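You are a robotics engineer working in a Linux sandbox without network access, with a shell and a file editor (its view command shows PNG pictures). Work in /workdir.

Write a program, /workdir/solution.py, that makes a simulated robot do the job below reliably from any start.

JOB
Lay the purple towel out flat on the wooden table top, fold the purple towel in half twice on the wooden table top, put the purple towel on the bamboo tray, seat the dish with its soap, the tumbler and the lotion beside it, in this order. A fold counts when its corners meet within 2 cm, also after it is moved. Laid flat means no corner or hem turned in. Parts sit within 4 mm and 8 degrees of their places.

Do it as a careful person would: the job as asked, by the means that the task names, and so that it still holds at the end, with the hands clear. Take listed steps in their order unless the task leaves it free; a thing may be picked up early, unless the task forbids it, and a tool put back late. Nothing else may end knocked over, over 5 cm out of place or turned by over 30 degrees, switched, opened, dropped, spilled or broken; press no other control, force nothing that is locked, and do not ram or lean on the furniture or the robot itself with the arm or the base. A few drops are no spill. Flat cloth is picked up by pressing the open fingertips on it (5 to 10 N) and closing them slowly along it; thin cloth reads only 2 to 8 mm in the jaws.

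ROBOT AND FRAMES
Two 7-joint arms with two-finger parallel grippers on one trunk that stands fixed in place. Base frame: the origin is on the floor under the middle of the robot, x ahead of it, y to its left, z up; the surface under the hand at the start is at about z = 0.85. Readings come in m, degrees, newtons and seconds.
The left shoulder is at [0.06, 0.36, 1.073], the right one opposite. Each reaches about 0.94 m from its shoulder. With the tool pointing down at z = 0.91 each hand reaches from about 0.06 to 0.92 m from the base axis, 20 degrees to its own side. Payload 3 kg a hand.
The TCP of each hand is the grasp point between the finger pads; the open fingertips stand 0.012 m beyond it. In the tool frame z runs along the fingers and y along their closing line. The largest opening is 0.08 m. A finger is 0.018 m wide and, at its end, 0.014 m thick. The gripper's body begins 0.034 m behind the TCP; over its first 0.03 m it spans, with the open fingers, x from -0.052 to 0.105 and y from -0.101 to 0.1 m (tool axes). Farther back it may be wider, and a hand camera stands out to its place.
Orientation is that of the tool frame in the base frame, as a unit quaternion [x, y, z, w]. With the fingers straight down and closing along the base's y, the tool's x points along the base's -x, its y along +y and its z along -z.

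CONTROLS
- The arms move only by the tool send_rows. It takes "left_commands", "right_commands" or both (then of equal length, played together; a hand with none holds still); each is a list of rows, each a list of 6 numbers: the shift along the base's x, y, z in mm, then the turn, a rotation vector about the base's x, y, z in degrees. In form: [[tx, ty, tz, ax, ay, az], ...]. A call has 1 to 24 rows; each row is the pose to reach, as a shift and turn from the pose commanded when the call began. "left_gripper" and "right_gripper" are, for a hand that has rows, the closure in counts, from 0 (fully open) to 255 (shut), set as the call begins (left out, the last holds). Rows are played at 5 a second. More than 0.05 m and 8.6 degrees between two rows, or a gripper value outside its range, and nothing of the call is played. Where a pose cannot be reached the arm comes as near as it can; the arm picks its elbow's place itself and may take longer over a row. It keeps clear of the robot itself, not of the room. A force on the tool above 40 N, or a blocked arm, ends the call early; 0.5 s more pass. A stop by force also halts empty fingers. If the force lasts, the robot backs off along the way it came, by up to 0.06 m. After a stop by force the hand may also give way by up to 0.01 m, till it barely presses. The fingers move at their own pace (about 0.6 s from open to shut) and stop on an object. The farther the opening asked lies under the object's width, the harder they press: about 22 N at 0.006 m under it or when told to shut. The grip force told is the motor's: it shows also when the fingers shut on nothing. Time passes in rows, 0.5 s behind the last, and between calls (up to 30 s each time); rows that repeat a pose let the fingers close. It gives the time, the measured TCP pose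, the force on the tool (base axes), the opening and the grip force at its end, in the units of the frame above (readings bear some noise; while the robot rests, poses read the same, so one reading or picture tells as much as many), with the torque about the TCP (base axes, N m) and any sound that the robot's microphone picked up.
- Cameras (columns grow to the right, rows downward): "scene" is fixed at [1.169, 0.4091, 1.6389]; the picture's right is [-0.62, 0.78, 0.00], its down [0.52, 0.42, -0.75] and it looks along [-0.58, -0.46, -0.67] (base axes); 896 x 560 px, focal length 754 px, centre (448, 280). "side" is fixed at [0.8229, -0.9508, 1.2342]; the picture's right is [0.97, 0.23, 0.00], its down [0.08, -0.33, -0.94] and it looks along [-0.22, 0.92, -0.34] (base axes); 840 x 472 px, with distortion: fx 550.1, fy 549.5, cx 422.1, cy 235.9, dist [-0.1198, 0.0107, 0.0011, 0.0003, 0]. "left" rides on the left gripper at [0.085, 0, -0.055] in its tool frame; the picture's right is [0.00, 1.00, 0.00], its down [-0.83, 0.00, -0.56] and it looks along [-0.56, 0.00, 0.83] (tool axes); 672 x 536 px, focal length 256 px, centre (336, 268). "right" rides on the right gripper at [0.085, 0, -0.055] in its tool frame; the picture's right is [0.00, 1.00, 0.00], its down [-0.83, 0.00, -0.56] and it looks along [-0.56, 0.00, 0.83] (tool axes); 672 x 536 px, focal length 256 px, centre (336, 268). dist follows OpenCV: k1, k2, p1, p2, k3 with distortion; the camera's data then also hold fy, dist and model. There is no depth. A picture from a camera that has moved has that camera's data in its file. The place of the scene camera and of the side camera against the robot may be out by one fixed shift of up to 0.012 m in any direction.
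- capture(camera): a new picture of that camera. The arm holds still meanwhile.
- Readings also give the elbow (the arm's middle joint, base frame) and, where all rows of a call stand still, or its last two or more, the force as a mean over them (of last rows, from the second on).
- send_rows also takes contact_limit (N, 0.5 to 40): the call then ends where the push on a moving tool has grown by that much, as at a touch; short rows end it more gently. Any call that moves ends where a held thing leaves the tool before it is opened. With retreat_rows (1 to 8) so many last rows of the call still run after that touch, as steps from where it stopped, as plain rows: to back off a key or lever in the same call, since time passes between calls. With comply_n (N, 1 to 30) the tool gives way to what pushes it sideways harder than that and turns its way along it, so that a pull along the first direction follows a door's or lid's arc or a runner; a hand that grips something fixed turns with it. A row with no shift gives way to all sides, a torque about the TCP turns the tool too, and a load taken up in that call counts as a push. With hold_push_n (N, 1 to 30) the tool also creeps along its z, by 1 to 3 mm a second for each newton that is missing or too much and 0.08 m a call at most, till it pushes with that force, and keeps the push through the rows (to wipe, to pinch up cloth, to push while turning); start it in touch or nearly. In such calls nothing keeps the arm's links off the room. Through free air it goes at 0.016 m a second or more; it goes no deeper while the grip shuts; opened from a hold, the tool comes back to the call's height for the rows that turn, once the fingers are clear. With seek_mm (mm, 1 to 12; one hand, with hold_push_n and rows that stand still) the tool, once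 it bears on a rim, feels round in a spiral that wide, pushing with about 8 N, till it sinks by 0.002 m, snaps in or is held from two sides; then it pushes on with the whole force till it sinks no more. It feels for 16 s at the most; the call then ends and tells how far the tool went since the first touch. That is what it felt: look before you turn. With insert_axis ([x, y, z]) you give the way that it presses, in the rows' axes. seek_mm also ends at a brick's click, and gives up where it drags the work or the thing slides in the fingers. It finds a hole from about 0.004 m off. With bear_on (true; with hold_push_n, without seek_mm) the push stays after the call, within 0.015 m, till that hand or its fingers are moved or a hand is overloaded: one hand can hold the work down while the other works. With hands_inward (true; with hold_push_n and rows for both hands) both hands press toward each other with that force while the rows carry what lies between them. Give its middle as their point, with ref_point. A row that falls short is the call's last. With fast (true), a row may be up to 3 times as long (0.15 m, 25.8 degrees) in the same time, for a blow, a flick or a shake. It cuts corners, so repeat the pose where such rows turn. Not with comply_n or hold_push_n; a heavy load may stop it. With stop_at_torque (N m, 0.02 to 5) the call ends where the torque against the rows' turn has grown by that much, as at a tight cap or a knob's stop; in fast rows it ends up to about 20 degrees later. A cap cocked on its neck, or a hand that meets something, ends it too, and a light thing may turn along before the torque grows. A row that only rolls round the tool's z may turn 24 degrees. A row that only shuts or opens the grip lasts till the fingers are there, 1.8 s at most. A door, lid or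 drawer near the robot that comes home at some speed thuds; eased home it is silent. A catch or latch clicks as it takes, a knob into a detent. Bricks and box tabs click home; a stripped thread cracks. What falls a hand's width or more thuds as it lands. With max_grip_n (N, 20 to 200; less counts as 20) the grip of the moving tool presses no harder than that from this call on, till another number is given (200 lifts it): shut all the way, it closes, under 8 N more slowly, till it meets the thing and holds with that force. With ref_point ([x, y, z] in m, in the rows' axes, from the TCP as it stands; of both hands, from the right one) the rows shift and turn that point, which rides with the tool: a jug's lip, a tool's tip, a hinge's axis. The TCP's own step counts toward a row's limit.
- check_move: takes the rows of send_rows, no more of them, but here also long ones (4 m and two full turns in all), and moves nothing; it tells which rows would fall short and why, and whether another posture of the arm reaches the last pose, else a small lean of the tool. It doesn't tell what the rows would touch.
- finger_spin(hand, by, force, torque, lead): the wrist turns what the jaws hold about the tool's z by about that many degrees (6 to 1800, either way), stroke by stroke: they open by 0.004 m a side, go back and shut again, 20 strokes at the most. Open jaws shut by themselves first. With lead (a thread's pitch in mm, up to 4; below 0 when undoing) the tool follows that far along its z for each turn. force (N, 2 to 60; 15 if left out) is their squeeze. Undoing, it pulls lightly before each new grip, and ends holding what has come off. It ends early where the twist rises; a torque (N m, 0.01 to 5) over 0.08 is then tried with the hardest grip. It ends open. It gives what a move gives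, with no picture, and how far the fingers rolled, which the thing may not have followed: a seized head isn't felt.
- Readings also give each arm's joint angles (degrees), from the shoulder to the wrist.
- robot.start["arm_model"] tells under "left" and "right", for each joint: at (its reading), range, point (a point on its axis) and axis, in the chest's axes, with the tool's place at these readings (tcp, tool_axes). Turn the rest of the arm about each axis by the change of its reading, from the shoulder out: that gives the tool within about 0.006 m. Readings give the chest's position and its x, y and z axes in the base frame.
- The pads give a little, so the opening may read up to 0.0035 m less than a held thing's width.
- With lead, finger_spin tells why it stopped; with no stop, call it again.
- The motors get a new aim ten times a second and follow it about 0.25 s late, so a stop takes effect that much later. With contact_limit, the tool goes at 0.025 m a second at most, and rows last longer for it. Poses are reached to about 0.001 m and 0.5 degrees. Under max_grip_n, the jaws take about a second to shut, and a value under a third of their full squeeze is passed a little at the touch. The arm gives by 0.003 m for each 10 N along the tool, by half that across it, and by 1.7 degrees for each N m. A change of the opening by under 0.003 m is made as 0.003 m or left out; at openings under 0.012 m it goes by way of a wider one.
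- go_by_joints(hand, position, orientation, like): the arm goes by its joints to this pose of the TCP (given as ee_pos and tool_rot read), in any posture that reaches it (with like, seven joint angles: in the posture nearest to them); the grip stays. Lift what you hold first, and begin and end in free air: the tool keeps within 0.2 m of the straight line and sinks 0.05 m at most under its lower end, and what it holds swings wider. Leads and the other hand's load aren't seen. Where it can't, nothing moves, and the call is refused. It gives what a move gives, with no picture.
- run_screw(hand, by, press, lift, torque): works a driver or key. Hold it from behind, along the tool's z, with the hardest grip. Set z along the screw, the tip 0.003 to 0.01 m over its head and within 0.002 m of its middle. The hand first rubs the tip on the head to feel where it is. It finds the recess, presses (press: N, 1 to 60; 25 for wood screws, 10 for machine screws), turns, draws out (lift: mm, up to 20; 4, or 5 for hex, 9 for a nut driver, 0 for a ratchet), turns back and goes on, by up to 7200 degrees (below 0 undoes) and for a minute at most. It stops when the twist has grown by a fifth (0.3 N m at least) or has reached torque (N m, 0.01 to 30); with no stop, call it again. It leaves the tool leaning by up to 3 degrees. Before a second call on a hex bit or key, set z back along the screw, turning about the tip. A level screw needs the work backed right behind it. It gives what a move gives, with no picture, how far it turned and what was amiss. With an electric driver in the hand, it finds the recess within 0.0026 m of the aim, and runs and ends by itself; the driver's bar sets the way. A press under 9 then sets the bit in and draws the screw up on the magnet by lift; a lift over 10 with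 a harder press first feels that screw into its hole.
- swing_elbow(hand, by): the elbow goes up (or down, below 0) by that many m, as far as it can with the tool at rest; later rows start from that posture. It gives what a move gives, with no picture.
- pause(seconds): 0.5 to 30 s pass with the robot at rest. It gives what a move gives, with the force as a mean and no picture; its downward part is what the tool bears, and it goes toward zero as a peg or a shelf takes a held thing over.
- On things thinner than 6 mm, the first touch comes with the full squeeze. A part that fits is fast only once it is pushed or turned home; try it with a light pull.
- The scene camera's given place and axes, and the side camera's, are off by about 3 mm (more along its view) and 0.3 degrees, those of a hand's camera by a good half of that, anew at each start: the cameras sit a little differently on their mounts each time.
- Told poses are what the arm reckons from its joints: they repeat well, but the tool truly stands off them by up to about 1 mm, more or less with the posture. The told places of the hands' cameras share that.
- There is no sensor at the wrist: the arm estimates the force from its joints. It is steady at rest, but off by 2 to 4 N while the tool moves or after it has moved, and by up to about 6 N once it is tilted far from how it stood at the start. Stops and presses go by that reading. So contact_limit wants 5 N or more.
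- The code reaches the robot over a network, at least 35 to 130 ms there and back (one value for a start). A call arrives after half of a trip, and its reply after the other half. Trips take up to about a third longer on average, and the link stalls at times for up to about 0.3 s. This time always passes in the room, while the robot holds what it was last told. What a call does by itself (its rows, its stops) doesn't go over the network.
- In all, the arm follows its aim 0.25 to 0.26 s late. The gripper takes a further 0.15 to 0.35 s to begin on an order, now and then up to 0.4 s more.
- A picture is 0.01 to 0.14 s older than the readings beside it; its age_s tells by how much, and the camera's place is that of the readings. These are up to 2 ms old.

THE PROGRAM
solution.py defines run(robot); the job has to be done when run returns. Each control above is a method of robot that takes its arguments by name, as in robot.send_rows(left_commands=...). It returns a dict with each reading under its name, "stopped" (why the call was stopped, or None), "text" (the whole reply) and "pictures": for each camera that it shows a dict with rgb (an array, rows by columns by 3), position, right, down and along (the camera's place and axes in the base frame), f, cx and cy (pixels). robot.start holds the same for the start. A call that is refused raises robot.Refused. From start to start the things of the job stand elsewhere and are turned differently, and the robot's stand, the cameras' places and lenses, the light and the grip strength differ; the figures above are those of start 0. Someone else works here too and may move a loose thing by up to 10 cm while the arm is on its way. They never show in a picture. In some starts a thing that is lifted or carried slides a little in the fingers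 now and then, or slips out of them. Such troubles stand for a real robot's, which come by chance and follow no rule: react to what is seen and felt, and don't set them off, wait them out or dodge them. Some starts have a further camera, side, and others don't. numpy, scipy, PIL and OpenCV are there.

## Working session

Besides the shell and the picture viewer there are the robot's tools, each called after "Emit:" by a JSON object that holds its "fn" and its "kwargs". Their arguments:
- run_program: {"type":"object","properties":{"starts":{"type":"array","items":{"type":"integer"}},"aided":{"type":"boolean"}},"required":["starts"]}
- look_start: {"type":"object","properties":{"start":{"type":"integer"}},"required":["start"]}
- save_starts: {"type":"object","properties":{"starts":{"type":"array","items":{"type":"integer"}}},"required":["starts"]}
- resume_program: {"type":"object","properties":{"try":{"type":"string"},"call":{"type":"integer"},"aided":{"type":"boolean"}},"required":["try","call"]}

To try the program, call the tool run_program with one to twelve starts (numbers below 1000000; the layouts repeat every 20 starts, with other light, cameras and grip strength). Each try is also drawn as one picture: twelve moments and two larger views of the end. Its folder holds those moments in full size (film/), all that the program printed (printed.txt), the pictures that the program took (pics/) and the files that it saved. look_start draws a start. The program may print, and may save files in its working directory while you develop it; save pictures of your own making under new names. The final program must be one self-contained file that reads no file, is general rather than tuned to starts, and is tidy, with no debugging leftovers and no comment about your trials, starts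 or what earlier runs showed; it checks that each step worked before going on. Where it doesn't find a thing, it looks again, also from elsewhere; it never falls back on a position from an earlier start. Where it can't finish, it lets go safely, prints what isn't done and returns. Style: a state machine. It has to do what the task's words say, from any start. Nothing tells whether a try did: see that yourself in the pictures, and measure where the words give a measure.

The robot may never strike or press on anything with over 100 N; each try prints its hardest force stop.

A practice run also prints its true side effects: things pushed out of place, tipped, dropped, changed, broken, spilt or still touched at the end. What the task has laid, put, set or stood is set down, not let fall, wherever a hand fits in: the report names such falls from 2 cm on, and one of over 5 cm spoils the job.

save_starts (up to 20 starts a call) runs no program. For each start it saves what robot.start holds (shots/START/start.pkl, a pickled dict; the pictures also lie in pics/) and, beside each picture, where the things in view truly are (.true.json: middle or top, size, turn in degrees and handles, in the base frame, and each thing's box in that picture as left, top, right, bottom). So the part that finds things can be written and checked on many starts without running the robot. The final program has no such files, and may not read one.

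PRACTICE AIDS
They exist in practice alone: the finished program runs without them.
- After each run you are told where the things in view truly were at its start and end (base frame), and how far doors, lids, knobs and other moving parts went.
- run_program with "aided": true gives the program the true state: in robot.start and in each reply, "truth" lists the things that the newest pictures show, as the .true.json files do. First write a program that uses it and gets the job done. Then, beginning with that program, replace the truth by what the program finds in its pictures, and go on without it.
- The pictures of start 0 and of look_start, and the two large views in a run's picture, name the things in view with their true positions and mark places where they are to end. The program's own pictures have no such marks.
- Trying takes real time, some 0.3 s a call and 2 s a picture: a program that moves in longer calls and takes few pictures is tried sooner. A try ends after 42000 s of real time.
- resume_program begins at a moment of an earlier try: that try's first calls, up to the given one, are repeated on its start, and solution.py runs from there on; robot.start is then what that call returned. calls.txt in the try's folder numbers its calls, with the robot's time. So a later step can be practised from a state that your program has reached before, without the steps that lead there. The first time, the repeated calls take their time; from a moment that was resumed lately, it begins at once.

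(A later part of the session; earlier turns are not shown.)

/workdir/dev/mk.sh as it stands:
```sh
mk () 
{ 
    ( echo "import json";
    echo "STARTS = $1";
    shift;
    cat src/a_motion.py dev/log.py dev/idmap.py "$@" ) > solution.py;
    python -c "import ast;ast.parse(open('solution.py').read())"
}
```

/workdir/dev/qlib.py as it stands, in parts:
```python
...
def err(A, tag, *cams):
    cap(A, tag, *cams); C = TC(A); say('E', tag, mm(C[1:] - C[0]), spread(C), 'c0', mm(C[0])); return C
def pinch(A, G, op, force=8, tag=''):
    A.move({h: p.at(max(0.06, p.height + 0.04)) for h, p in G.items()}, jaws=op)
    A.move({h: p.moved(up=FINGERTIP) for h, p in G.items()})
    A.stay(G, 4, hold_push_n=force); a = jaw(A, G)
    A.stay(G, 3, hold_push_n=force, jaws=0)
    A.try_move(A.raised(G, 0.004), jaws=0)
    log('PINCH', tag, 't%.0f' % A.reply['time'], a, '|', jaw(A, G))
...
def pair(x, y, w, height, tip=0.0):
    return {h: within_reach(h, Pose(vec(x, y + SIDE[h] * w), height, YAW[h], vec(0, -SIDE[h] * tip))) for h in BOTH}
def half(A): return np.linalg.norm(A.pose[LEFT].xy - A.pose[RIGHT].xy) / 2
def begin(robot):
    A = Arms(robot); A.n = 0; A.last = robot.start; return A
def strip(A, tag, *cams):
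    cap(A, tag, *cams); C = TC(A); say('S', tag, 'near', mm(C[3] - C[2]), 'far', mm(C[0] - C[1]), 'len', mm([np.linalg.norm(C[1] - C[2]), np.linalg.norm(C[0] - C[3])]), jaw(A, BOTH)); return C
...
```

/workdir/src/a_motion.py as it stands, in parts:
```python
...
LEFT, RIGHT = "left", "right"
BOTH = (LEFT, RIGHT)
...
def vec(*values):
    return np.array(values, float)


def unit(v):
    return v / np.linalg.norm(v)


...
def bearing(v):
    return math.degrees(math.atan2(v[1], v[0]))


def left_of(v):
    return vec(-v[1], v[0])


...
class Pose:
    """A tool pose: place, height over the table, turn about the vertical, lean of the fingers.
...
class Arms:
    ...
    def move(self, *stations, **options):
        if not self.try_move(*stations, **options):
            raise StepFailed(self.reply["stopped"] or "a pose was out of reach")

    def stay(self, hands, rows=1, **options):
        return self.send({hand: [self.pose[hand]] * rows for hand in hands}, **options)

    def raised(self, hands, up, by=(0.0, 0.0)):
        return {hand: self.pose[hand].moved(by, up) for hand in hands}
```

Emit:
{"fn": "run_program", "kwargs": {"starts": [2,3,5,7,9,13,16,17,0,12,14,18], "aided": true}}

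```text
start 2: the program ran to its end; ended at 124 s after 87 calls; force stops 0; side effects: none; picture: runs/021_start2/film.png
truly, at the start (base frame, m): purple towel middle [0.507, 0.228, 0.862], its own corners [[0.495, 0.086, 0.853], [0.501, 0.082, 0.871], [0.569, 0.357, 0.877], [0.498, 0.378, 0.853]], 31% lying open; wooden table top top [0.785, -0.3, 0.85], turned -90.0 degrees; bamboo tray top [0.665, -0.316, 0.856], turned -90.0 degrees; ribbed soap dish middle [0.46, -0.247, 0.864], turned 1.0 degrees; guest soap middle [0.462, -0.351, 0.867], turned -54.0 degrees; teal tumbler middle [0.447, -0.441, 0.894], turned 179.0 degrees; guest lotion bottle middle [0.465, -0.499, 0.894], turned -89.0 degrees; guest goods tray middle [0.462, -0.359, 0.854], turned -89.0 degrees; worn brush head middle [0.898, 0.0, 1.043], turned -90.0 degrees; bamboo guest tray middle [0.665, -0.37, 0.863], turned -90.0 degrees; toothbrush button middle [0.885, 0.0, 0.95], slid to -0.0 (shut 0.0, open 0.003); foundation brush middle [0.81, 0.157, 0.857], turned 87.0 degrees; electric toothbrush middle [0.9, 0.0, 0.925], turned -90.0 degrees; powder brush middle [0.85, 0.157, 0.86], turned 94.0 degrees; new brush head middle [0.862, -0.05, 0.892], turned 90.0 degrees; pink tablet middle [0.73, 0.314, 0.857], turned 90.0 degrees
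truly, at the end (base frame, m): purple towel middle [0.666, -0.304, 0.87], its own corners [[0.588, -0.245, 0.859], [0.585, -0.234, 0.863], [0.571, -0.229, 0.861], [0.578, -0.247, 0.876]], 27% lying open; wooden table top top [0.785, -0.3, 0.85], turned -90.0 degrees; bamboo tray top [0.665, -0.316, 0.856], turned -90.0 degrees; ribbed soap dish middle [0.46, -0.247, 0.864], turned 1.0 degrees; guest soap middle [0.462, -0.351, 0.867], turned -54.0 degrees; teal tumbler middle [0.447, -0.441, 0.894], turned 179.0 degrees; guest lotion bottle middle [0.465, -0.499, 0.894], turned -89.0 degrees; bamboo guest tray middle [0.665, -0.37, 0.863], turned -90.0 degrees; guest goods tray middle [0.462, -0.359, 0.854], turned -89.0 degrees; orange tablet middle [0.709, 0.335, 0.857], turned 90.0 degrees; pink tablet middle [0.73, 0.314, 0.857], turned 90.0 degrees; tablet dish middle [0.73, 0.335, 0.857], turned 90.0 degrees; white tablet middle [0.73, 0.356, 0.857], turned 90.0 degrees; yellow tablet middle [0.751, 0.335, 0.857], turned 90.0 degrees; foundation brush middle [0.81, 0.157, 0.857], turned 87.0 degrees; powder brush middle [0.85, 0.157, 0.86], turned 94.0 degrees
truly, parts that move: toothbrush button slides from 0 (shut) to 3 (open) mm: -0 at the start, -0 to -0 on the way, -0 at the end

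start 3: the program ran to its end; ended at 139 s after 96 calls; force stops 0; side effects: none; picture: runs/021_start3/film.png
truly, at the start (base frame, m): purple towel middle [0.565, 0.33, 0.862], its own corners [[0.61, 0.194, 0.853], [0.617, 0.193, 0.871], [0.572, 0.473, 0.877], [0.498, 0.464, 0.853]], 31% lying open; wooden table top top [0.835, -0.2, 0.85], turned -90.0 degrees; bamboo tray top [0.715, -0.216, 0.856], turned -90.0 degrees; ribbed soap dish middle [0.519, -0.174, 0.864], turned -2.0 degrees; guest soap middle [0.515, -0.278, 0.867], turned -57.0 degrees; teal tumbler middle [0.512, -0.36, 0.894], turned -92.0 degrees; guest lotion bottle middle [0.51, -0.426, 0.894], turned -92.0 degrees; guest goods tray middle [0.515, -0.286, 0.854], turned -92.0 degrees; bamboo guest tray middle [0.715, -0.27, 0.863], turned -90.0 degrees; worn brush head middle [0.948, 0.1, 1.043], turned -90.0 degrees; toothbrush button middle [0.935, 0.1, 0.95], slid to -0.0 (shut 0.0, open 0.003); foundation brush middle [0.86, 0.257, 0.857], turned 87.0 degrees; pink tablet middle [0.78, 0.414, 0.857], turned 90.0 degrees; powder brush middle [0.9, 0.257, 0.86], turned 94.0 degrees; electric toothbrush middle [0.95, 0.1, 0.925], turned -90.0 degrees; orange tablet middle [0.759, 0.435, 0.857], turned 90.0 degrees
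truly, at the end (base frame, m): purple towel middle [0.714, -0.203, 0.872], its own corners [[0.625, -0.169, 0.859], [0.625, -0.153, 0.861], [0.622, -0.121, 0.859], [0.63, -0.139, 0.87]], 27% lying open; wooden table top top [0.835, -0.2, 0.85], turned -90.0 degrees; bamboo tray top [0.715, -0.216, 0.856], turned -90.0 degrees; ribbed soap dish middle [0.519, -0.174, 0.864], turned -2.0 degrees; guest soap middle [0.515, -0.278, 0.867], turned -57.0 degrees; teal tumbler middle [0.512, -0.36, 0.894], turned -92.0 degrees; guest lotion bottle middle [0.51, -0.426, 0.894], turned -92.0 degrees; bamboo guest tray middle [0.715, -0.27, 0.863], turned -90.0 degrees; guest goods tray middle [0.515, -0.286, 0.854], turned -92.0 degrees; orange tablet middle [0.759, 0.435, 0.857], turned 90.0 degrees; pink tablet middle [0.78, 0.414, 0.857], turned 90.0 degrees; tablet dish middle [0.78, 0.435, 0.857], turned 90.0 degrees; white tablet middle [0.78, 0.456, 0.857], turned 90.0 degrees; yellow tablet middle [0.801, 0.435, 0.857], turned 90.0 degrees; foundation brush middle [0.86, 0.257, 0.857], turned 87.0 degrees; powder brush middle [0.9, 0.257, 0.86], turned 94.0 degrees
truly, parts that move: toothbrush button slides from 0 (shut) to 3 (open) mm: -0 at the start, -0 to -0 on the way, -0 at the end

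start 5: the program ran to its end; ended at 131 s after 95 calls; force stops 0; side effects: none; picture: runs/021_start5/film.png
truly, at the start (base frame, m): purple towel middle [0.672, 0.428, 0.862], its own corners [[0.669, 0.285, 0.853], [0.676, 0.282, 0.871], [0.726, 0.561, 0.878], [0.654, 0.577, 0.853]], 31% lying open; wooden table top top [0.885, -0.1, 0.85], turned -90.0 degrees; bamboo tray top [0.765, -0.116, 0.856], turned -90.0 degrees; ribbed soap dish middle [0.546, -0.081, 0.864], turned 4.0 degrees; guest soap middle [0.554, -0.185, 0.867], turned -51.0 degrees; teal tumbler middle [0.561, -0.267, 0.894], turned -86.0 degrees; guest lotion bottle middle [0.566, -0.332, 0.894], turned -86.0 degrees; guest goods tray middle [0.555, -0.193, 0.854], turned -86.0 degrees; bamboo guest tray middle [0.765, -0.17, 0.863], turned -90.0 degrees; foundation brush middle [0.91, 0.357, 0.857], turned 87.0 degrees; orange tablet middle [0.809, 0.535, 0.857], turned 90.0 degrees; worn brush head middle [0.998, 0.2, 1.043], turned -90.0 degrees; pink tablet middle [0.83, 0.514, 0.857], turned 90.0 degrees
truly, at the end (base frame, m): purple towel middle [0.765, -0.093, 0.87], its own corners [[0.686, -0.033, 0.859], [0.673, -0.038, 0.867], [0.678, -0.014, 0.859], [0.678, -0.037, 0.878]], 28% lying open; wooden table top top [0.885, -0.1, 0.85], turned -90.0 degrees; bamboo tray top [0.765, -0.116, 0.856], turned -90.0 degrees; ribbed soap dish middle [0.546, -0.081, 0.864], turned 4.0 degrees; guest soap middle [0.554, -0.185, 0.867], turned -51.0 degrees; teal tumbler middle [0.561, -0.267, 0.894], turned -86.0 degrees; guest lotion bottle middle [0.566, -0.332, 0.894], turned -86.0 degrees; bamboo guest tray middle [0.765, -0.17, 0.863], turned -90.0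 degrees; guest goods tray middle [0.555, -0.193, 0.854], turned -86.0 degrees; tablet dish middle [0.83, 0.535, 0.857], turned 90.0 degrees; foundation brush middle [0.91, 0.357, 0.857], turned 87.0 degrees; powder brush middle [0.95, 0.357, 0.86], turned 94.0 degrees; new brush head middle [0.962, 0.15, 0.892], turned 90.0 degrees; battery tester button middle [1.078, -0.004, 0.874], slid to -0.0 (shut 0.0, open 0.003); battery charger middle [1.095, -0.115, 0.869], turned -90.0 degrees; battery tester middle [1.07, 0.015, 0.867], turned -90.0 degrees
truly, parts that move: toothbrush button slides from 0 (shut) to 3 (open) mm: -0 at the start, -0 to -0 on the way, -0 at the end; brush washer start button slides from 0 (shut) to 3 (open) mm: -0 at the start, -0 to -0 on the way, -0 at the end; battery tester button slides from 0 (shut) to 3 (open) mm: -0 at the start, -0 to -0 on the way, -0 at the end

start 7: the program ran to its end; ended at 130 s after 97 calls; force stops 0; side effects: none; picture: runs/021_start7/film.png
truly, at the start (base frame, m): purple towel middle [0.584, 0.321, 0.862], its own corners [[0.658, 0.198, 0.853], [0.665, 0.199, 0.871], [0.56, 0.462, 0.877], [0.49, 0.437, 0.853]], 31% lying open; wooden table top top [0.835, -0.25, 0.85], turned -90.0 degrees; bamboo tray top [0.715, -0.266, 0.856], turned -90.0 degrees; ribbed soap dish middle [0.494, -0.233, 0.864], turned 3.0 degrees; guest soap middle [0.501, -0.337, 0.867], turned -52.0 degrees; teal tumbler middle [0.506, -0.419, 0.894], turned -87.0 degrees; guest lotion bottle middle [0.51, -0.484, 0.894], turned -87.0 degrees; guest goods tray middle [0.501, -0.345, 0.854], turned -87.0 degrees; bamboo guest tray middle [0.715, -0.32, 0.863], turned -90.0 degrees; orange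 tablet middle [0.759, 0.385, 0.857], turned 90.0 degrees; pink tablet middle [0.78, 0.364, 0.857], turned 90.0 degrees
truly, at the end (base frame, m): purple towel middle [0.715, -0.251, 0.87], its own corners [[0.645, -0.188, 0.859], [0.627, -0.193, 0.863], [0.63, -0.164, 0.859], [0.626, -0.197, 0.875]], 28% lying open; wooden table top top [0.835, -0.25, 0.85], turned -90.0 degrees; bamboo tray top [0.715, -0.266, 0.856], turned -90.0 degrees; ribbed soap dish middle [0.494, -0.233, 0.864], turned 3.0 degrees; guest soap middle [0.501, -0.337, 0.867], turned -52.0 degrees; teal tumbler middle [0.506, -0.419, 0.894], turned -87.0 degrees; guest lotion bottle middle [0.51, -0.484, 0.894], turned -87.0 degrees; bamboo guest tray middle [0.715, -0.32, 0.863], turned -90.0 degrees; orange tablet middle [0.759, 0.385, 0.857], turned 90.0 degrees; pink tablet middle [0.78, 0.364, 0.857], turned 90.0 degrees; guest goods tray middle [0.501, -0.345, 0.854], turned -87.0 degrees; tablet dish middle [0.78, 0.385, 0.857], turned 90.0 degrees; white tablet middle [0.78, 0.406, 0.857], turned 90.0 degrees; foundation brush middle [0.86, 0.207, 0.857], turned 87.0 degrees; powder brush middle [0.9, 0.207, 0.86], turned 94.0 degrees; new brush head middle [0.912, 0.0, 0.892], turned 90.0 degrees
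truly, parts that move: toothbrush button slides from 0 (shut) to 3 (open) mm: -0 at the start, -0 to -0 on the way, -0 at the end; battery tester button slides from 0 (shut) to 3 (open) mm: -0 at the start, -0 to -0 on the way, -0 at the end

start 9: the program ran to its end; ended at 130 s after 94 calls; force stops 0; side effects: none; picture: runs/021_start9/film.png
truly, at the start (base frame, m): purple towel middle [0.596, 0.427, 0.862], its own corners [[0.64, 0.291, 0.853], [0.647, 0.29, 0.871], [0.604, 0.57, 0.877], [0.53, 0.561, 0.853]], 31% lying open; wooden table top top [0.835, -0.15, 0.85], turned -90.0 degrees; bamboo tray top [0.715, -0.166, 0.856], turned -90.0 degrees; ribbed soap dish middle [0.506, -0.125, 0.864], turned -1.0 degrees; guest soap middle [0.505, -0.229, 0.867], turned -56.0 degrees; teal tumbler middle [0.504, -0.311, 0.894], turned -91.0 degrees; guest lotion bottle middle [0.503, -0.377, 0.894], turned -91.0 degrees; bamboo guest tray middle [0.715, -0.22, 0.863], turned -90.0 degrees; guest goods tray middle [0.505, -0.237, 0.854], turned -91.0 degrees; worn brush head middle [0.948, 0.15, 1.043], turned -90.0 degrees; toothbrush button middle [0.935, 0.15, 0.95], slid to -0.0 (shut 0.0, open 0.003)
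truly, at the end (base frame, m): purple towel middle [0.716, -0.152, 0.872], its own corners [[0.635, -0.106, 0.859], [0.634, -0.078, 0.86], [0.62, -0.077, 0.859], [0.633, -0.099, 0.877]], 26% lying open; wooden table top top [0.835, -0.15, 0.85], turned -90.0 degrees; bamboo tray top [0.715, -0.166, 0.856], turned -90.0 degrees; ribbed soap dish middle [0.506, -0.125, 0.864], turned -1.0 degrees; guest soap middle [0.505, -0.229, 0.867], turned -56.0 degrees; teal tumbler middle [0.504, -0.311, 0.894], turned -91.0 degrees; guest lotion bottle middle [0.503, -0.377, 0.894], turned -91.0 degrees; bamboo guest tray middle [0.715, -0.22, 0.863], turned -90.0 degrees; orange tablet middle [0.759, 0.485, 0.857], turned 90.0 degrees; guest goods tray middle [0.505, -0.237, 0.854], turned -91.0 degrees; pink tablet middle [0.78, 0.464, 0.857], turned 90.0 degrees; tablet dish middle [0.78, 0.485, 0.857], turned 90.0 degrees; white tablet middle [0.78, 0.506, 0.857], turned 90.0 degrees; yellow tablet middle [0.801, 0.485, 0.857], turned 90.0 degrees; foundation brush middle [0.86, 0.307, 0.857], turned 87.0 degrees; powder brush middle [0.9, 0.307, 0.86], turned 94.0 degrees
truly, parts that move: toothbrush button slides from 0 (shut) to 3 (open) mm: -0 at the start, -0 to -0 on the way, -0 at the end

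start 13: the program ran to its end; ended at 115 s after 89 calls; force stops 0; side effects: none; picture: runs/021_start13/film.png
truly, at the start (base frame, m): purple towel middle [0.53, 0.363, 0.862], its own corners [[0.511, 0.222, 0.853], [0.517, 0.217, 0.871], [0.599, 0.489, 0.877], [0.529, 0.513, 0.853]], 31% lying open; wooden table top top [0.785, -0.2, 0.85], turned -90.0 degrees; bamboo tray top [0.665, -0.217, 0.856], turned -90.0 degrees; ribbed soap dish middle [0.443, -0.162, 0.864], turned 2.0 degrees; guest soap middle [0.44, -0.243, 0.867], turned 98.0 degrees; teal tumbler middle [0.449, -0.348, 0.894], turned -88.0 degrees; guest lotion bottle middle [0.444, -0.42, 0.894], turned -165.0 degrees; worn brush head middle [0.898, 0.1, 1.043], turned -90.0 degrees; toothbrush button middle [0.885, 0.1, 0.95], slid to -0.0 (shut 0.0, open 0.003); foundation brush middle [0.81, 0.257, 0.857], turned 87.0 degrees; electric toothbrush middle [0.9, 0.1, 0.925], turned -90.0 degrees; new brush head middle [0.862, 0.05, 0.892], turned 90.0 degrees; powder brush middle [0.85, 0.257, 0.86], turned 94.0 degrees; guest goods tray middle [0.447, -0.274, 0.854], turned -88.0 degrees; pink tablet middle [0.73, 0.414, 0.857], turned 90.0 degrees; bamboo guest tray middle [0.665, -0.27, 0.863], turned -90.0 degrees
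truly, at the end (base frame, m): purple towel middle [0.657, -0.2, 0.87], its own corners [[0.59, -0.14, 0.859], [0.579, -0.121, 0.86], [0.567, -0.114, 0.859], [0.588, -0.133, 0.875]], 28% lying open; wooden table top top [0.785, -0.2, 0.85], turned -90.0 degrees; bamboo tray top [0.665, -0.217, 0.856], turned -90.0 degrees; ribbed soap dish middle [0.443, -0.162, 0.864], turned 2.0 degrees; guest soap middle [0.44, -0.243, 0.867], turned 98.0 degrees; teal tumbler middle [0.449, -0.348, 0.894], turned -88.0 degrees; guest lotion bottle middle [0.444, -0.42, 0.894], turned -165.0 degrees; bamboo guest tray middle [0.665, -0.27, 0.863], turned -90.0 degrees; guest goods tray middle [0.447, -0.274, 0.854], turned -88.0 degrees; tablet dish middle [0.73, 0.435, 0.857], turned 90.0 degrees; foundation brush middle [0.81, 0.257, 0.857], turned 87.0 degrees; powder brush middle [0.85, 0.257, 0.86], turned 94.0 degrees; new brush head middle [0.862, 0.05, 0.892], turned 90.0 degrees; battery tester button middle [0.978, -0.104, 0.874], slid to -0.0 (shut 0.0, open 0.003); battery charger middle [0.995, -0.215, 0.869], turned -90.0 degrees; battery tester middle [0.97, -0.085, 0.867], turned -90.0 degrees
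truly, parts that move: toothbrush button slides from 0 (shut) to 3 (open) mm: -0 at the start, -0 to -0 on the way, -0 at the end; brush washer start button slides from 0 (shut) to 3 (open) mm: -0 at the start, -0 to -0 on the way, -0 at the end; battery tester button slides from 0 (shut) to 3 (open) mm: -0 at the start, -0 to -0 on the way, -0 at the end

start 16: the program ran to its end; ended at 133 s after 95 calls; force stops 0; side effects: none; picture: runs/021_start16/film.png
truly, at the start (base frame, m): purple towel middle [0.628, 0.323, 0.862], its own corners [[0.635, 0.181, 0.853], [0.642, 0.177, 0.871], [0.673, 0.459, 0.878], [0.599, 0.47, 0.853]], 31% lying open; wooden table top top [0.885, -0.15, 0.85], turned -90.0 degrees; bamboo tray top [0.765, -0.166, 0.856], turned -90.0 degrees; ribbed soap dish middle [0.552, -0.128, 0.864], turned -2.0 degrees; guest soap middle [0.548, -0.232, 0.867], turned -57.0 degrees; teal tumbler middle [0.544, -0.314, 0.894], turned -92.0 degrees; guest lotion bottle middle [0.542, -0.38, 0.894], turned -92.0 degrees; guest goods tray middle [0.547, -0.24, 0.854], turned -92.0 degrees; bamboo guest tray middle [0.765, -0.22, 0.863], turned -90.0 degrees
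truly, at the end (base frame, m): purple towel middle [0.765, -0.139, 0.869], its own corners [[0.687, -0.081, 0.86], [0.676, -0.081, 0.867], [0.686, -0.063, 0.859], [0.68, -0.076, 0.879]], 27% lying open; wooden table top top [0.885, -0.15, 0.85], turned -90.0 degrees; bamboo tray top [0.765, -0.166, 0.856], turned -90.0 degrees; ribbed soap dish middle [0.552, -0.128, 0.864], turned -2.0 degrees; guest soap middle [0.548, -0.232, 0.867], turned -57.0 degrees; teal tumbler middle [0.544, -0.314, 0.894], turned -92.0 degrees; guest lotion bottle middle [0.542, -0.38, 0.894], turned -92.0 degrees; bamboo guest tray middle [0.765, -0.22, 0.863], turned -90.0 degrees; orange tablet middle [0.809, 0.485, 0.857], turned 90.0 degrees; pink tablet middle [0.83, 0.464, 0.857], turned 90.0 degrees; guest goods tray middle [0.547, -0.24, 0.854], turned -92.0 degrees; tablet dish middle [0.83, 0.485, 0.857], turned 90.0 degrees; white tablet middle [0.83, 0.506, 0.857], turned 90.0 degrees; yellow tablet middle [0.851, 0.485, 0.857], turned 90.0 degrees; foundation brush middle [0.91, 0.307, 0.857], turned 87.0 degrees; powder brush middle [0.95, 0.307, 0.86], turned 94.0 degrees
truly, parts that move: toothbrush button slides from 0 (shut) to 3 (open) mm: -0 at the start, -0 to -0 on the way, -0 at the end

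start 17: the program ran to its end; ended at 133 s after 97 calls; force stops 0; side effects: none; picture: runs/021_start17/film.png
truly, at the start (base frame, m): purple towel middle [0.706, 0.242, 0.862], its own corners [[0.727, 0.101, 0.853], [0.734, 0.098, 0.871], [0.737, 0.382, 0.878], [0.663, 0.386, 0.853]], 31% lying open; wooden table top top [0.935, -0.25, 0.85], turned -90.0 degrees; bamboo tray top [0.815, -0.266, 0.856], turned -90.0 degrees; ribbed soap dish middle [0.62, -0.235, 0.864], turned -2.0 degrees; guest soap middle [0.617, -0.339, 0.867], turned -57.0 degrees; teal tumbler middle [0.614, -0.421, 0.894], turned -92.0 degrees; guest lotion bottle middle [0.611, -0.487, 0.894], turned -92.0 degrees; guest goods tray middle [0.616, -0.347, 0.854], turned -92.0 degrees; bamboo guest tray middle [0.815, -0.32, 0.863], turned -90.0 degrees; orange tablet middle [0.859, 0.385, 0.857], turned 90.0 degrees; pink tablet middle [0.88, 0.364, 0.857], turned 90.0 degrees
truly, at the end (base frame, m): purple towel middle [0.813, -0.248, 0.87], its own corners [[0.74, -0.186, 0.859], [0.72, -0.186, 0.864], [0.726, -0.164, 0.859], [0.735, -0.182, 0.879]], 28% lying open; wooden table top top [0.935, -0.25, 0.85], turned -90.0 degrees; bamboo tray top [0.815, -0.266, 0.856], turned -90.0 degrees; ribbed soap dish middle [0.62, -0.235, 0.864], turned -2.0 degrees; guest soap middle [0.617, -0.339, 0.867], turned -57.0 degrees; teal tumbler middle [0.614, -0.421, 0.894], turned -92.0 degrees; guest lotion bottle middle [0.611, -0.487, 0.894], turned -92.0 degrees; bamboo guest tray middle [0.815, -0.32, 0.863], turned -90.0 degrees; guest goods tray middle [0.616, -0.347, 0.854], turned -92.0 degrees; orange tablet middle [0.859, 0.385, 0.857], turned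 90.0 degrees; pink tablet middle [0.88, 0.364, 0.857], turned 90.0 degrees; tablet dish middle [0.88, 0.385, 0.857], turned 90.0 degrees; white tablet middle [0.88, 0.406, 0.857], turned 90.0 degrees; yellow tablet middle [0.901, 0.385, 0.857], turned 90.0 degrees; foundation brush middle [0.96, 0.207, 0.857], turned 87.0 degrees; powder brush middle [1.0, 0.207, 0.86], turned 94.0 degrees
truly, parts that move: toothbrush button slides from 0 (shut) to 3 (open) mm: -0 at the start, -0 to -0 on the way, -0 at the end

start 0: the program ran to its end; ended at 122 s after 94 calls; force stops 0; side effects: none; picture: runs/021_start0/film.png
truly, at the start (base frame, m): purple towel middle [0.654, 0.28, 0.862], its own corners [[0.699, 0.144, 0.853], [0.707, 0.143, 0.871], [0.661, 0.422, 0.877], [0.587, 0.414, 0.853]], 31% lying open; wooden table top top [0.935, -0.3, 0.85], turned -90.0 degrees; bamboo tray top [0.815, -0.317, 0.856], turned -90.0 degrees; ribbed soap dish middle [0.608, -0.259, 0.864], turned 1.0 degrees; guest soap middle [0.611, -0.363, 0.867], turned -54.0 degrees; teal tumbler middle [0.613, -0.445, 0.894], turned -89.0 degrees; guest lotion bottle middle [0.591, -0.506, 0.894], turned -99.0 degrees; guest goods tray middle [0.611, -0.371, 0.854], turned -89.0 degrees; bamboo guest tray middle [0.815, -0.37, 0.863], turned -90.0 degrees; orange tablet middle [0.859, 0.335, 0.857], turned 90.0 degrees; pink tablet middle [0.88, 0.314, 0.857], turned 90.0 degrees
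truly, at the end (base frame, m): purple towel middle [0.815, -0.305, 0.871], its own corners [[0.739, -0.25, 0.859], [0.736, -0.227, 0.861], [0.722, -0.228, 0.859], [0.738, -0.249, 0.877]], 27% lying open; wooden table top top [0.935, -0.3, 0.85], turned -90.0 degrees; bamboo tray top [0.815, -0.316, 0.856], turned -90.0 degrees; ribbed soap dish middle [0.608, -0.259, 0.864], turned 1.0 degrees; guest soap middle [0.611, -0.363, 0.867], turned -54.0 degrees; teal tumbler middle [0.613, -0.445, 0.894], turned -89.0 degrees; guest lotion bottle middle [0.591, -0.506, 0.894], turned -99.0 degrees; bamboo guest tray middle [0.815, -0.37, 0.863], turned -90.0 degrees; guest goods tray middle [0.611, -0.371, 0.854], turned -89.0 degrees; tablet dish middle [0.88, 0.335, 0.857], turned 90.0 degrees; foundation brush middle [0.96, 0.157, 0.857], turned 87.0 degrees; powder brush middle [1.0, 0.157, 0.86], turned 94.0 degrees; new brush head middle [1.012, -0.05, 0.892], turned 90.0 degrees; battery tester button middle [1.128, -0.204, 0.874], slid to -0.0 (shut 0.0, open 0.003); battery charger middle [1.145, -0.315, 0.869], turned -90.0 degrees; battery tester middle [1.12, -0.185, 0.867], turned -90.0 degrees
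truly, parts that move: toothbrush button slides from 0 (shut) to 3 (open) mm: -0 at the start, -0 to -0 on the way, -0 at the end; brush washer start button slides from 0 (shut) to 3 (open) mm: -0 at the start, -0 to -0 on the way, -0 at the end; battery tester button slides from 0 (shut) to 3 (open) mm: -0 at the start, -0 to -0 on the way, -0 at the end

start 12: the program crashed; ended at 115 s after 79 calls; force stops 0; side effects: none; picture: runs/021_start12/film.png
truly, at the start (base frame, m): purple towel middle [0.683, 0.444, 0.862], its own corners [[0.679, 0.301, 0.853], [0.686, 0.298, 0.871], [0.738, 0.576, 0.878], [0.666, 0.593, 0.853]], 31% lying open; wooden table top top [0.935, -0.1, 0.85], turned -90.0 degrees; bamboo tray top [0.815, -0.117, 0.856], turned -90.0 degrees; ribbed soap dish middle [0.617, -0.063, 0.864], turned -3.0 degrees; guest soap middle [0.611, -0.167, 0.867], turned -58.0 degrees; teal tumbler middle [0.606, -0.249, 0.894], turned -93.0 degrees; guest lotion bottle middle [0.603, -0.315, 0.894], turned -93.0 degrees; guest goods tray middle [0.61, -0.175, 0.854], turned -93.0 degrees; bamboo guest tray middle [0.815, -0.17, 0.863], turned -90.0 degrees
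truly, at the end (base frame, m): purple towel middle [0.698, 0.134, 0.862], its own corners [[0.597, 0.137, 0.853], [0.588, 0.148, 0.857], [0.58, 0.15, 0.862], [0.592, 0.14, 0.871]], 29% lying open; wooden table top top [0.935, -0.1, 0.85], turned -90.0 degrees; bamboo tray top [0.815, -0.117, 0.856], turned -90.0 degrees; ribbed soap dish middle [0.617, -0.063, 0.864], turned -3.0 degrees; guest soap middle [0.611, -0.167, 0.867], turned -58.0 degrees; teal tumbler middle [0.606, -0.249, 0.894], turned -93.0 degrees; guest lotion bottle middle [0.603, -0.315, 0.894], turned -93.0 degrees; orange tablet middle [0.859, 0.535, 0.857], turned 90.0 degrees; pink tablet middle [0.88, 0.514, 0.857], turned 90.0 degrees; tablet dish middle [0.88, 0.535, 0.857], turned 90.0 degrees; white tablet middle [0.88, 0.556, 0.857], turned 90.0 degrees; yellow tablet middle [0.901, 0.535, 0.857], turned 90.0 degrees; new brush head middle [1.012, 0.15, 0.892], turned 90.0 degrees; foundation brush middle [0.96, 0.357, 0.857], turned 87.0 degrees; guest goods tray middle [0.61, -0.175, 0.854], turned -93.0 degrees; bamboo guest tray middle [0.815, -0.17, 0.863], turned -90.0 degrees
truly, parts that move: toothbrush button slides from 0 (shut) to 3 (open) mm: -0 at the start, -0 to -0 on the way, -0 at the end
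Traceback (most recent call last):
  File "solution.py", line 338, in run
    A.move(A.raised([RIGHT], 0.1)); cap(A, 'SWUNG', RIGHT); C = TC(A); n = heading(-70); u = left_of(n); D = C - C[0]; log('  SWUNG', mm(np.c_[D[1:, :2] @ n, D[1:, :2] @ u])); yaw = 20; c = C.mean(0)[:2]
    ~~~~~~^^^^^^^^^^^^^^^^^^^^^^^^
  File "solution.py", line 167, in move
    raise StepFailed(self.reply["stopped"] or "a pose was out of reach")
<run_path>.StepFailed: a pose was out of reach

start 14: the program ran to its end; ended at 114 s after 88 calls; force stops 0; side effects: none; picture: runs/021_start14/film.png
truly, at the start (base frame, m): purple towel middle [0.607, 0.227, 0.862], its own corners [[0.652, 0.091, 0.853], [0.659, 0.09, 0.871], [0.614, 0.369, 0.877], [0.54, 0.361, 0.853]], 31% lying open; wooden table top top [0.885, -0.25, 0.85], turned -90.0 degrees; bamboo tray top [0.765, -0.267, 0.856], turned -90.0 degrees; ribbed soap dish middle [0.545, -0.21, 0.864], turned 2.0 degrees; guest soap middle [0.549, -0.314, 0.867], turned -53.0 degrees; teal tumbler middle [0.552, -0.396, 0.894], turned -88.0 degrees; guest lotion bottle middle [0.554, -0.461, 0.894], turned -88.0 degrees; guest goods tray middle [0.549, -0.322, 0.854], turned -88.0 degrees; bamboo guest tray middle [0.765, -0.32, 0.863], turned -90.0 degrees
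truly, at the end (base frame, m): purple towel middle [0.766, -0.247, 0.871], its own corners [[0.688, -0.189, 0.859], [0.689, -0.167, 0.86], [0.677, -0.164, 0.861], [0.696, -0.183, 0.876]], 28% lying open; wooden table top top [0.885, -0.25, 0.85], turned -90.0 degrees; bamboo tray top [0.765, -0.266, 0.856], turned -90.0 degrees; ribbed soap dish middle [0.545, -0.21, 0.864], turned 2.0 degrees; guest soap middle [0.549, -0.314, 0.867], turned -53.0 degrees; teal tumbler middle [0.552, -0.396, 0.894], turned -88.0 degrees; guest lotion bottle middle [0.554, -0.461, 0.894], turned -88.0 degrees; bamboo guest tray middle [0.765, -0.32, 0.863], turned -90.0 degrees; orange tablet middle [0.809, 0.385, 0.857], turned 90.0 degrees; guest goods tray middle [0.549, -0.322, 0.854], turned -88.0 degrees; pink tablet middle [0.83, 0.364, 0.857], turned 90.0 degrees; tablet dish middle [0.83, 0.385, 0.857], turned 90.0 degrees; white tablet middle [0.83, 0.406, 0.857], turned 90.0 degrees; yellow tablet middle [0.851, 0.385, 0.857], turned 90.0 degrees; foundation brush middle [0.91, 0.207, 0.857], turned 87.0 degrees; powder brush middle [0.95, 0.207, 0.86], turned 94.0 degrees
truly, parts that move: toothbrush button slides from 0 (shut) to 3 (open) mm: -0 at the start, -0 to -0 on the way, -0 at the end

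start 18: the program ran to its end; ended at 130 s after 97 calls; force stops 0; side effects: none; picture: runs/021_start18/film.png
truly, at the start (base frame, m): purple towel middle [0.548, 0.47, 0.862], its own corners [[0.604, 0.338, 0.853], [0.611, 0.338, 0.871], [0.543, 0.613, 0.877], [0.471, 0.598, 0.853]], 31% lying open; wooden table top top [0.785, -0.1, 0.85], turned -90.0 degrees; bamboo tray top [0.665, -0.116, 0.856], turned -90.0 degrees; ribbed soap dish middle [0.459, -0.057, 0.864], turned -4.0 degrees; guest soap middle [0.453, -0.16, 0.867], turned -59.0 degrees; teal tumbler middle [0.447, -0.242, 0.894], turned -94.0 degrees; guest lotion bottle middle [0.443, -0.308, 0.894], turned -94.0 degrees; bamboo guest tray middle [0.665, -0.17, 0.863], turned -90.0 degrees; guest goods tray middle [0.452, -0.168, 0.854], turned -94.0 degrees; orange tablet middle [0.709, 0.535, 0.857], turned 90.0 degrees; pink tablet middle [0.73, 0.514, 0.857], turned 90.0 degrees; foundation brush middle [0.81, 0.357, 0.857], turned 87.0 degrees; tablet dish middle [0.73, 0.535, 0.857], turned 90.0 degrees
truly, at the end (base frame, m): purple towel middle [0.662, -0.106, 0.871], its own corners [[0.585, -0.052, 0.859], [0.583, -0.032, 0.862], [0.575, -0.026, 0.865], [0.592, -0.035, 0.875]], 26% lying open; wooden table top top [0.785, -0.1, 0.85], turned -90.0 degrees; bamboo tray top [0.665, -0.116, 0.856], turned -90.0 degrees; ribbed soap dish middle [0.459, -0.057, 0.864], turned -4.0 degrees; guest soap middle [0.453, -0.16, 0.867], turned -59.0 degrees; teal tumbler middle [0.447, -0.242, 0.894], turned -94.0 degrees; guest lotion bottle middle [0.443, -0.308, 0.894], turned -94.0 degrees; bamboo guest tray middle [0.665, -0.17, 0.863], turned -90.0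 degrees; guest goods tray middle [0.452, -0.168, 0.854], turned -94.0 degrees; orange tablet middle [0.709, 0.535, 0.857], turned 90.0 degrees; pink tablet middle [0.73, 0.514, 0.857], turned 90.0 degrees; tablet dish middle [0.73, 0.535, 0.857], turned 90.0 degrees; white tablet middle [0.73, 0.556, 0.857], turned 90.0 degrees; yellow tablet middle [0.751, 0.535, 0.857], turned 90.0 degrees; foundation brush middle [0.81, 0.357, 0.857], turned 87.0 degrees; powder brush middle [0.85, 0.357, 0.86], turned 94.0 degrees
truly, parts that move: toothbrush button slides from 0 (shut) to 3 (open) mm: -0 at the start, -0 to -0 on the way, -0 at the end
```

```bash
cd /workdir; for s in 2 3 5 7 9 13 16 17 0 12 14 18; do echo "-- $s"; grep -E '^(FLAT|HANG1|ERR1|SHUT2|HANG2|ERR2|  SWUNG|  PINCHED|  DOWN3|ERR3)' runs/021_start$s/log.txt | sed -e 's/, /,/g' -e 's/^FLAT.*\]\] /FLAT /' -e 's/ at \[.*\]//' -e 's/ centre .*//' -e 's/ h[0-9]*//g' -e 's/^  //' | tr '\n' '|'; echo; done
```

```text
-- 2
FLAT 0.99 0.861 sides [355,352]|HANG1 0.055 0.006 l o10.9 r o11.7 dz [13,12]|ERR1 [12,-6,8] [10,-7,7] 0.87|SHUT2 0.028 l o10.5 r o10.9 [12,11,8] [6,10,7]|HANG2 l o10.5 r o10.9 [-15,12,27] [7,2,10] [-37,-47,-46,-19]|ERR2 [[-14,0,5],[-18,-14,3],[2,-9,17]] 23|PINCHED r o21.5 [[-14,1],[-19,-13],[-1,-6]]|DOWN3 r o17.9 [[-11,-2,6],[-18,-17,3],[2,-9,17]] [-73,62,9]|ERR3 0 0 [[-11,-3,4],[-16,-17,2],[2,-10,17]] 23 corner [-85,78]|
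-- 3
FLAT 1.0 0.86 sides [352,352]|HANG1 0.065 0.006 l o7.7 r o10.8 dz [19,11]|ERR1 [11,-34,7] [9,-3,7] 0.879|SHUT2 0.028 l o9.4 r o10.6 [29,6,7] [6,10,7]|HANG2 l o9.4 r o10.1 [-25,4,26] [8,8,5] [-25,-30,-60,-34]|ERR2 [[-10,-7,3],[-45,-3,0],[-28,2,10]] 45|SWUNG [[-10,-8],[-45,-4],[-29,3]]|PINCHED r o17.4 [[-11,-7],[-44,1],[-25,6]]|DOWN3 r o16.6 [[-15,1,2],[-47,-1,0],[-28,6,12]] [-87,36,9]|ERR3 1 0 [[-16,0,2],[-48,-3,0],[-30,5,11]] 48 corner [-90,71]|
-- 5
FLAT 0.99 0.861 sides [356,346]|HANG1 0.075 0.006 l o8.7 r o5.1 dz [13,26]|ERR1 [8,-14,9] [24,-15,2] 0.877|SHUT2 0.028 l o11.1 r o10.2 [22,5,6] [18,24,2]|HANG2 l o11.1 r o10.2 [-18,0,43] [5,22,-6] [-37,-31,-60,-17]|ERR2 [[4,-20,3],[-33,-14,0],[-1,-14,15]] 37|PINCHED r o18.3 [[4,-19],[-33,-13],[0,-12]]|DOWN3 r o17.1 [[6,-13,4],[-28,-11,0],[8,-11,16]] [-78,59,9]|ERR3 0 1 [[5,-13,8],[-19,-8,0],[4,-8,19]] 25 corner [-86,86]|
-- 7
FLAT 0.99 0.861 sides [354,353]|HANG1 0.055 0.008 l o4.6 r o4.6 dz [1,29]|ERR1 [-2,-23,7] [25,-22,0] 0.883|SHUT2 0.028 l o8.8 r o9.0 [29,-4,6] [23,23,0]|HANG2 l o8.6 r o8.8 [0,-5,43] [15,13,-8] [-39,-31,-60,-17]|ERR2 [[4,-15,5],[-30,-10,0],[6,-16,16]] 36|SWUNG [[5,-17],[-30,-10],[5,-16]]|PINCHED r o18.7 [[4,-16],[-30,-9],[3,-14]]|DOWN3 r o17.6 [[5,-17,3],[-27,-14,0],[9,-19,15]] [-69,66,9]|ERR3 1 1 [[5,-18,4],[-24,-15,0],[9,-19,16]] 33 corner [-83,81]|
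-- 9
FLAT 0.99 0.861 sides [354,351]|HANG1 0.065 0.008 l o6.2 r o6.7 dz [26,25]|ERR1 [21,-11,8] [22,-13,4] 0.876|SHUT2 0.028 l o10.3 r o7.7 [18,17,8] [10,20,6]|HANG2 l o9.8 r o7.7 [-16,18,30] [11,13,9] [-37,-46,-47,-17]|ERR2 [[-16,-9,3],[-21,-20,3],[3,-9,18]] 29|PINCHED r o19.0 [[-16,-7],[-22,-18],[2,-8]]|DOWN3 r o17.5 [[-27,-1,1],[-27,-16,0],[-6,-2,18]] [-79,40,9]|ERR3 0 0 [[-28,-1,1],[-29,-15,0],[-7,-2,18]] 33 corner [-84,77]|
-- 13
FLAT 0.99 0.862 sides [354,351]|HANG1 0.075 0.008 l o5.5 r o5.5 dz [29,25]|ERR1 [25,-3,7] [23,-7,5] 0.873|SHUT2 0.028 l o11.6 r o10.7 [12,24,7] [8,24,5]|HANG2 l o11.6 r o10.7 [-20,22,29] [9,18,8] [-39,-47,-47,-18]|ERR2 [[-14,-14,1],[-20,-25,0],[0,-9,16]] 32|SWUNG [[-13,-15],[-18,-25],[0,-8]]|PINCHED r o18.3 [[-15,-14],[-21,-24],[-1,-6]]|DOWN3 r o17.1 [[-19,-12,2],[-28,-24,0],[-7,-2,16]] [-74,53,9]|ERR3 1 0 [[-19,-11,1],[-26,-23,0],[-7,-2,16]] 35 corner [-84,90]|
-- 16
FLAT 1.0 0.861 sides [352,347]|HANG1 0.055 0.006 l o4.6 r o4.6 dz [1,25]|ERR1 [-1,-20,7] [22,-18,0] 0.88|SHUT2 0.022 l o10.5 r o8.4 [26,-4,6] [22,19,0]|HANG2 l o10.5 r o8.4 [-11,-4,42] [11,9,-9] [-37,-28,-59,-17]|ERR2 [[6,-9,6],[-32,0,0],[0,-7,17]] 39|PINCHED r o17.8 [[5,-10],[-31,3],[-1,-6]]|DOWN3 r o17.1 [[7,-10,6],[-28,-2,0],[4,-9,17]] [-77,66,9]|ERR3 0 1 [[0,-11,7],[-18,-1,-1],[-5,-7,19]] 21 corner [-83,91]|
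-- 17
FLAT 0.99 0.861 sides [350,346]|HANG1 0.065 0.006 l o7.0 r o6.4 dz [17,26]|ERR1 [14,-15,8] [25,-15,3] 0.872|SHUT2 0.022 l o10.4 r o8.7 [19,11,8] [16,24,3]|HANG2 l o10.1 r o8.7 [-10,8,34] [5,23,-6] [-37,-31,-44,-10]|ERR2 [[0,-20,2],[-24,-14,0],[-1,-9,18]] 28|SWUNG [[1,-21],[-23,-14],[-1,-8]]|PINCHED r o16.5 [[1,-21],[-23,-12],[0,-6]]|DOWN3 r o15.7 [[1,-20,3],[-26,-16,1],[-5,-5,19]] [-76,49,9]|ERR3 1 1 [[0,-20,5],[-22,-14,0],[-4,-5,20]] 26 corner [-85,87]|
-- 0
FLAT 0.99 0.858 sides [349,346]|HANG1 0.075 0.006 l o5.4 r o5.4 dz [28,24]|ERR1 [25,-5,7] [23,-9,5] 0.869|SHUT2 0.022 l o11.6 r o10.6 [14,25,7] [9,24,6]|HANG2 l o11.4 r o10.6 [-13,22,29] [11,15,8] [-37,-45,-46,-17]|ERR2 [[-13,-13,2],[-19,-24,2],[0,-6,17]] 31|PINCHED r o20.6 [[-13,-12],[-19,-22],[-1,-2]]|DOWN3 r o17.8 [[-23,-4,3],[-22,-19,0],[0,-2,18]] [-75,51,9]|ERR3 0 0 [[-23,-3,2],[-22,-17,0],[-1,-1,18]] 28 corner [-81,78]|
-- 12
FLAT 1.0 0.858 sides [359,356]|HANG1 0.055 0.008 l o4.6 r o6.6 dz [11,11]|ERR1 [6,-8,7] [9,-8,7] 0.875|SHUT2 0.022 l o8.4 r o8.8 [13,4,7] [7,10,7]|HANG2 l o8.4 r o8.0 [-6,4,24] [10,3,9] [-39,-48,-47,-23]|ERR2 [[-14,-1,4],[-21,-5,9],[-4,-2,18]] 22|
-- 14
FLAT 1.0 0.861 sides [355,352]|HANG1 0.065 0.008 l o7.3 r o7.3 dz [27,25]|ERR1 [24,-6,7] [22,-10,5] 0.875|SHUT2 0.022 l o11.2 r o10.2 [14,22,7] [9,23,5]|HANG2 l o10.9 r o10.2 [-11,20,29] [12,11,9] [-37,-46,-46,-17]|ERR2 [[-14,-11,3],[-20,-21,4],[2,-5,17]] 29|PINCHED r o19.1 [[-15,-9],[-21,-18],[0,0]]|DOWN3 r o17.8 [[-22,0,4],[-26,-13,5],[-6,7,17]] [-79,51,9]|ERR3 0 1 [[-22,1,1],[-25,-11,2],[-6,8,17]] 27 corner [-78,91]|
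-- 18
FLAT 0.97 0.879 sides [354,318]|HANG1 0.075 0.008 l o4.4 r o7.1 dz [28,11]|ERR1 [24,3,7] [7,-1,7] 0.876|SHUT2 0.022 l o10.5 r o7.5 [12,22,7] [1,10,7]|HANG2 l o10.5 r o7.5 [-14,14,26] [9,7,11] [-35,-46,-48,-22]|ERR2 [[-15,-4,3],[-24,-8,7],[-7,7,18]] 25|SWUNG [[-15,-4],[-22,-9],[-8,8]]|PINCHED r o18.4 [[-16,-2],[-23,-7],[-9,8]]|DOWN3 r o17.3 [[-20,-2,3],[-26,-8,7],[-15,9,17]] [-80,46,9]|ERR3 1 1 [[-20,-2,3],[-26,-10,6],[-17,7,16]] 28 corner [-81,80]|
```

```bash
cd /workdir
cat >> dev/qlib.py <<'EOF'
def valley(A, e, y2, tent=0.04, tent_f=5, op=0.06, inset=0.034, carry_h=0.042, back=0.0, lean=0, pics=True):
    C = strip(A, 'T0', LEFT)
    far, near = (C[0] + C[1])[:2] / 2, (C[2] + C[3])[:2] / 2; n = unit(far - near); u = left_of(n); a = bearing(n)
    if tent:
        A.move({LEFT: Pose(vec(e + 0.15, y2 + 0.16), 0.15, -90)})
        pinch(A, {RIGHT: Pose(C.mean(0)[:2] + u * 0.022, 0.009, a + 90)}, tent, tent_f); strip(A, 'tent', RIGHT)
        A.stay([RIGHT], 2, jaws=0.05); A.move(A.raised([RIGHT], 0.05)); C = strip(A, 'tent left', RIGHT)
    g = C[2, :2] + n * (inset + max(0, (C[3] - C[2])[:2] @ n) * 0.5); tip = 8
    G = {LEFT: Pose(g + u * 0.148, 0.009, a - 90, -u * tip), RIGHT: Pose(g + u * 0.022, 0.009, a + 90, u * tip)}
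    pinch(A, G, op, 9); C1 = strip(A, 'hem', RIGHT); w = half(A)
    L = (C[1, :2] - g) @ n; far = C1[1, :2] + u * 0.085
    def S(x, h, ln=0): return {k: replace(p, lean=p.lean + vec(ln, 0)) for k, p in pair(*(far + n * x), w, h, tip).items()}
    end = -(inset - back) + 0.01
    A.move(S(-L + 0.06, 0.085), S(-L + 0.12, 0.115), S(-L + 0.17, 0.10), step=0.02); strip(A, 'over', RIGHT)
    A.move(S(end - 0.02, 0.065, lean / 2), S(end, carry_h, lean), step=0.012); err(A, 'down', RIGHT)
    return n, u, S, end
EOF
cat > dev/r.py <<'EOF'
def run(robot):
    A = begin(robot); e, y2 = 0.385, -0.065
    n, u, S, end = valley(A, e, y2)
    A.stay(BOTH, 2, jaws=0.04); err(A, 'open', RIGHT)
    A.move(S(end + 0.03, 0.042), step=0.008); err(A, 'brush', RIGHT)
    A.move(S(end + 0.06, 0.038), step=0.008); err(A, 'brush', RIGHT)
    A.move(S(end + 0.09, 0.036), step=0.008); err(A, 'brush', RIGHT)
    A.move(A.raised(BOTH, 0.06)); A.move(pair(e + 0.24, y2, 0.085, 0.15), jaws=0.08); err(A, 'FOLD2', RIGHT)
EOF
source dev/mk.sh; mk "[]" dev/qlib.py dev/r.py
```

```text
(no output)
```

Emit:
{"fn": "resume_program", "kwargs": {"try": "012_start2", "call": 47, "aided": true}}

```text
start 2: the program ran to its end; ended at 111 s after 32 calls; force stops 0; side effects: none; picture: runs/022_start2/film.png
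truly, at the start (base frame, m): purple towel middle [0.507, 0.228, 0.862], its own corners [[0.495, 0.086, 0.853], [0.501, 0.082, 0.871], [0.569, 0.357, 0.877], [0.498, 0.378, 0.853]], 31% lying open; wooden table top top [0.785, -0.3, 0.85], turned -90.0 degrees; bamboo tray top [0.665, -0.316, 0.856], turned -90.0 degrees; ribbed soap dish middle [0.46, -0.247, 0.864], turned 1.0 degrees; guest soap middle [0.462, -0.351, 0.867], turned -54.0 degrees; teal tumbler middle [0.447, -0.441, 0.894], turned 179.0 degrees; guest lotion bottle middle [0.465, -0.499, 0.894], turned -89.0 degrees; guest goods tray middle [0.462, -0.359, 0.854], turned -89.0 degrees; worn brush head middle [0.898, 0.0, 1.043], turned -90.0 degrees; bamboo guest tray middle [0.665, -0.37, 0.863], turned -90.0 degrees; toothbrush button middle [0.885, 0.0, 0.95], slid to -0.0 (shut 0.0, open 0.003); foundation brush middle [0.81, 0.157, 0.857], turned 87.0 degrees; electric toothbrush middle [0.9, 0.0, 0.925], turned -90.0 degrees; powder brush middle [0.85, 0.157, 0.86], turned 94.0 degrees; new brush head middle [0.862, -0.05, 0.892], turned 90.0 degrees; pink tablet middle [0.73, 0.314, 0.857], turned 90.0 degrees
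truly, at the end (base frame, m): purple towel middle [0.71, -0.061, 0.867], its own corners [[0.756, -0.156, 0.858], [0.761, -0.145, 0.853], [0.704, -0.14, 0.876], [0.716, -0.145, 0.885]], 21% lying open; wooden table top top [0.785, -0.3, 0.85], turned -90.0 degrees; bamboo tray top [0.665, -0.316, 0.856], turned -90.0 degrees; ribbed soap dish middle [0.46, -0.247, 0.864], turned 1.0 degrees; guest soap middle [0.462, -0.351, 0.867], turned -54.0 degrees; teal tumbler middle [0.447, -0.441, 0.894], turned 179.0 degrees; guest lotion bottle middle [0.465, -0.499, 0.894], turned -89.0 degrees; toothbrush button middle [0.885, 0.0, 0.95], slid to -0.0 (shut 0.0, open 0.003); new brush head middle [0.862, -0.05, 0.892], turned 90.0 degrees; bamboo guest tray middle [0.665, -0.37, 0.863], turned -90.0 degrees; foundation brush middle [0.81, 0.157, 0.857], turned 87.0 degrees; worn brush head middle [0.898, 0.0, 1.043], turned -90.0 degrees; electric toothbrush middle [0.9, 0.0, 0.925], turned -90.0 degrees; powder brush middle [0.85, 0.157, 0.86], turned 94.0 degrees; guest goods tray middle [0.462, -0.359, 0.854], turned -89.0 degrees; pink tablet middle [0.73, 0.314, 0.857], turned 90.0 degrees
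truly, parts that move: toothbrush button slides from 0 (shut) to 3 (open) mm: -0 at the start, -0 to -0 on the way, -0 at the end; battery tester button slides from 0 (shut) to 3 (open) mm: -0 at the start, -0 to -0 on the way, -0 at the end; brush washer start button slides from 0 (shut) to 3 (open) mm: -0 at the start, -0 to -0 on the way, -0 at the end
S T0 near [5,-4,6] far [3,-7,5] len [296,294] l o80.0 h151 r o80.0 h151
S tent near [11,-4,5] far [-7,-10,3] len [277,259] l o80.0 h150 r o4.3 h22
S tent left near [11,-5,5] far [-7,-10,3] len [293,275] l o80.0 h150 r o49.9 h71
S hem near [7,-4,6] far [-5,-11,3] len [263,251] l o12.9 h20 r o10.9 h20
S over near [-4,-2,19] far [-6,-11,3] len [110,117] l o12.5 h99 r o10.5 h99
E down [[6,11,-7],[-46,16,15],[-37,14,18]] 52 c0 [672,-154,860]
E open [[6,11,-6],[-50,18,16],[-42,16,21]] 56 c0 [666,-156,859]
E brush [[6,11,-6],[-50,16,15],[-41,13,21]] 56 c0 [695,-155,859]
E brush [[5,11,-6],[-50,16,14],[-41,14,19]] 55 c0 [726,-155,859]
E brush [[6,11,-6],[-50,16,12],[-41,14,18]] 56 c0 [756,-156,859]
E FOLD2 [[5,11,-5],[-52,16,18],[-40,11,27]] 57 c0 [756,-156,858]
```

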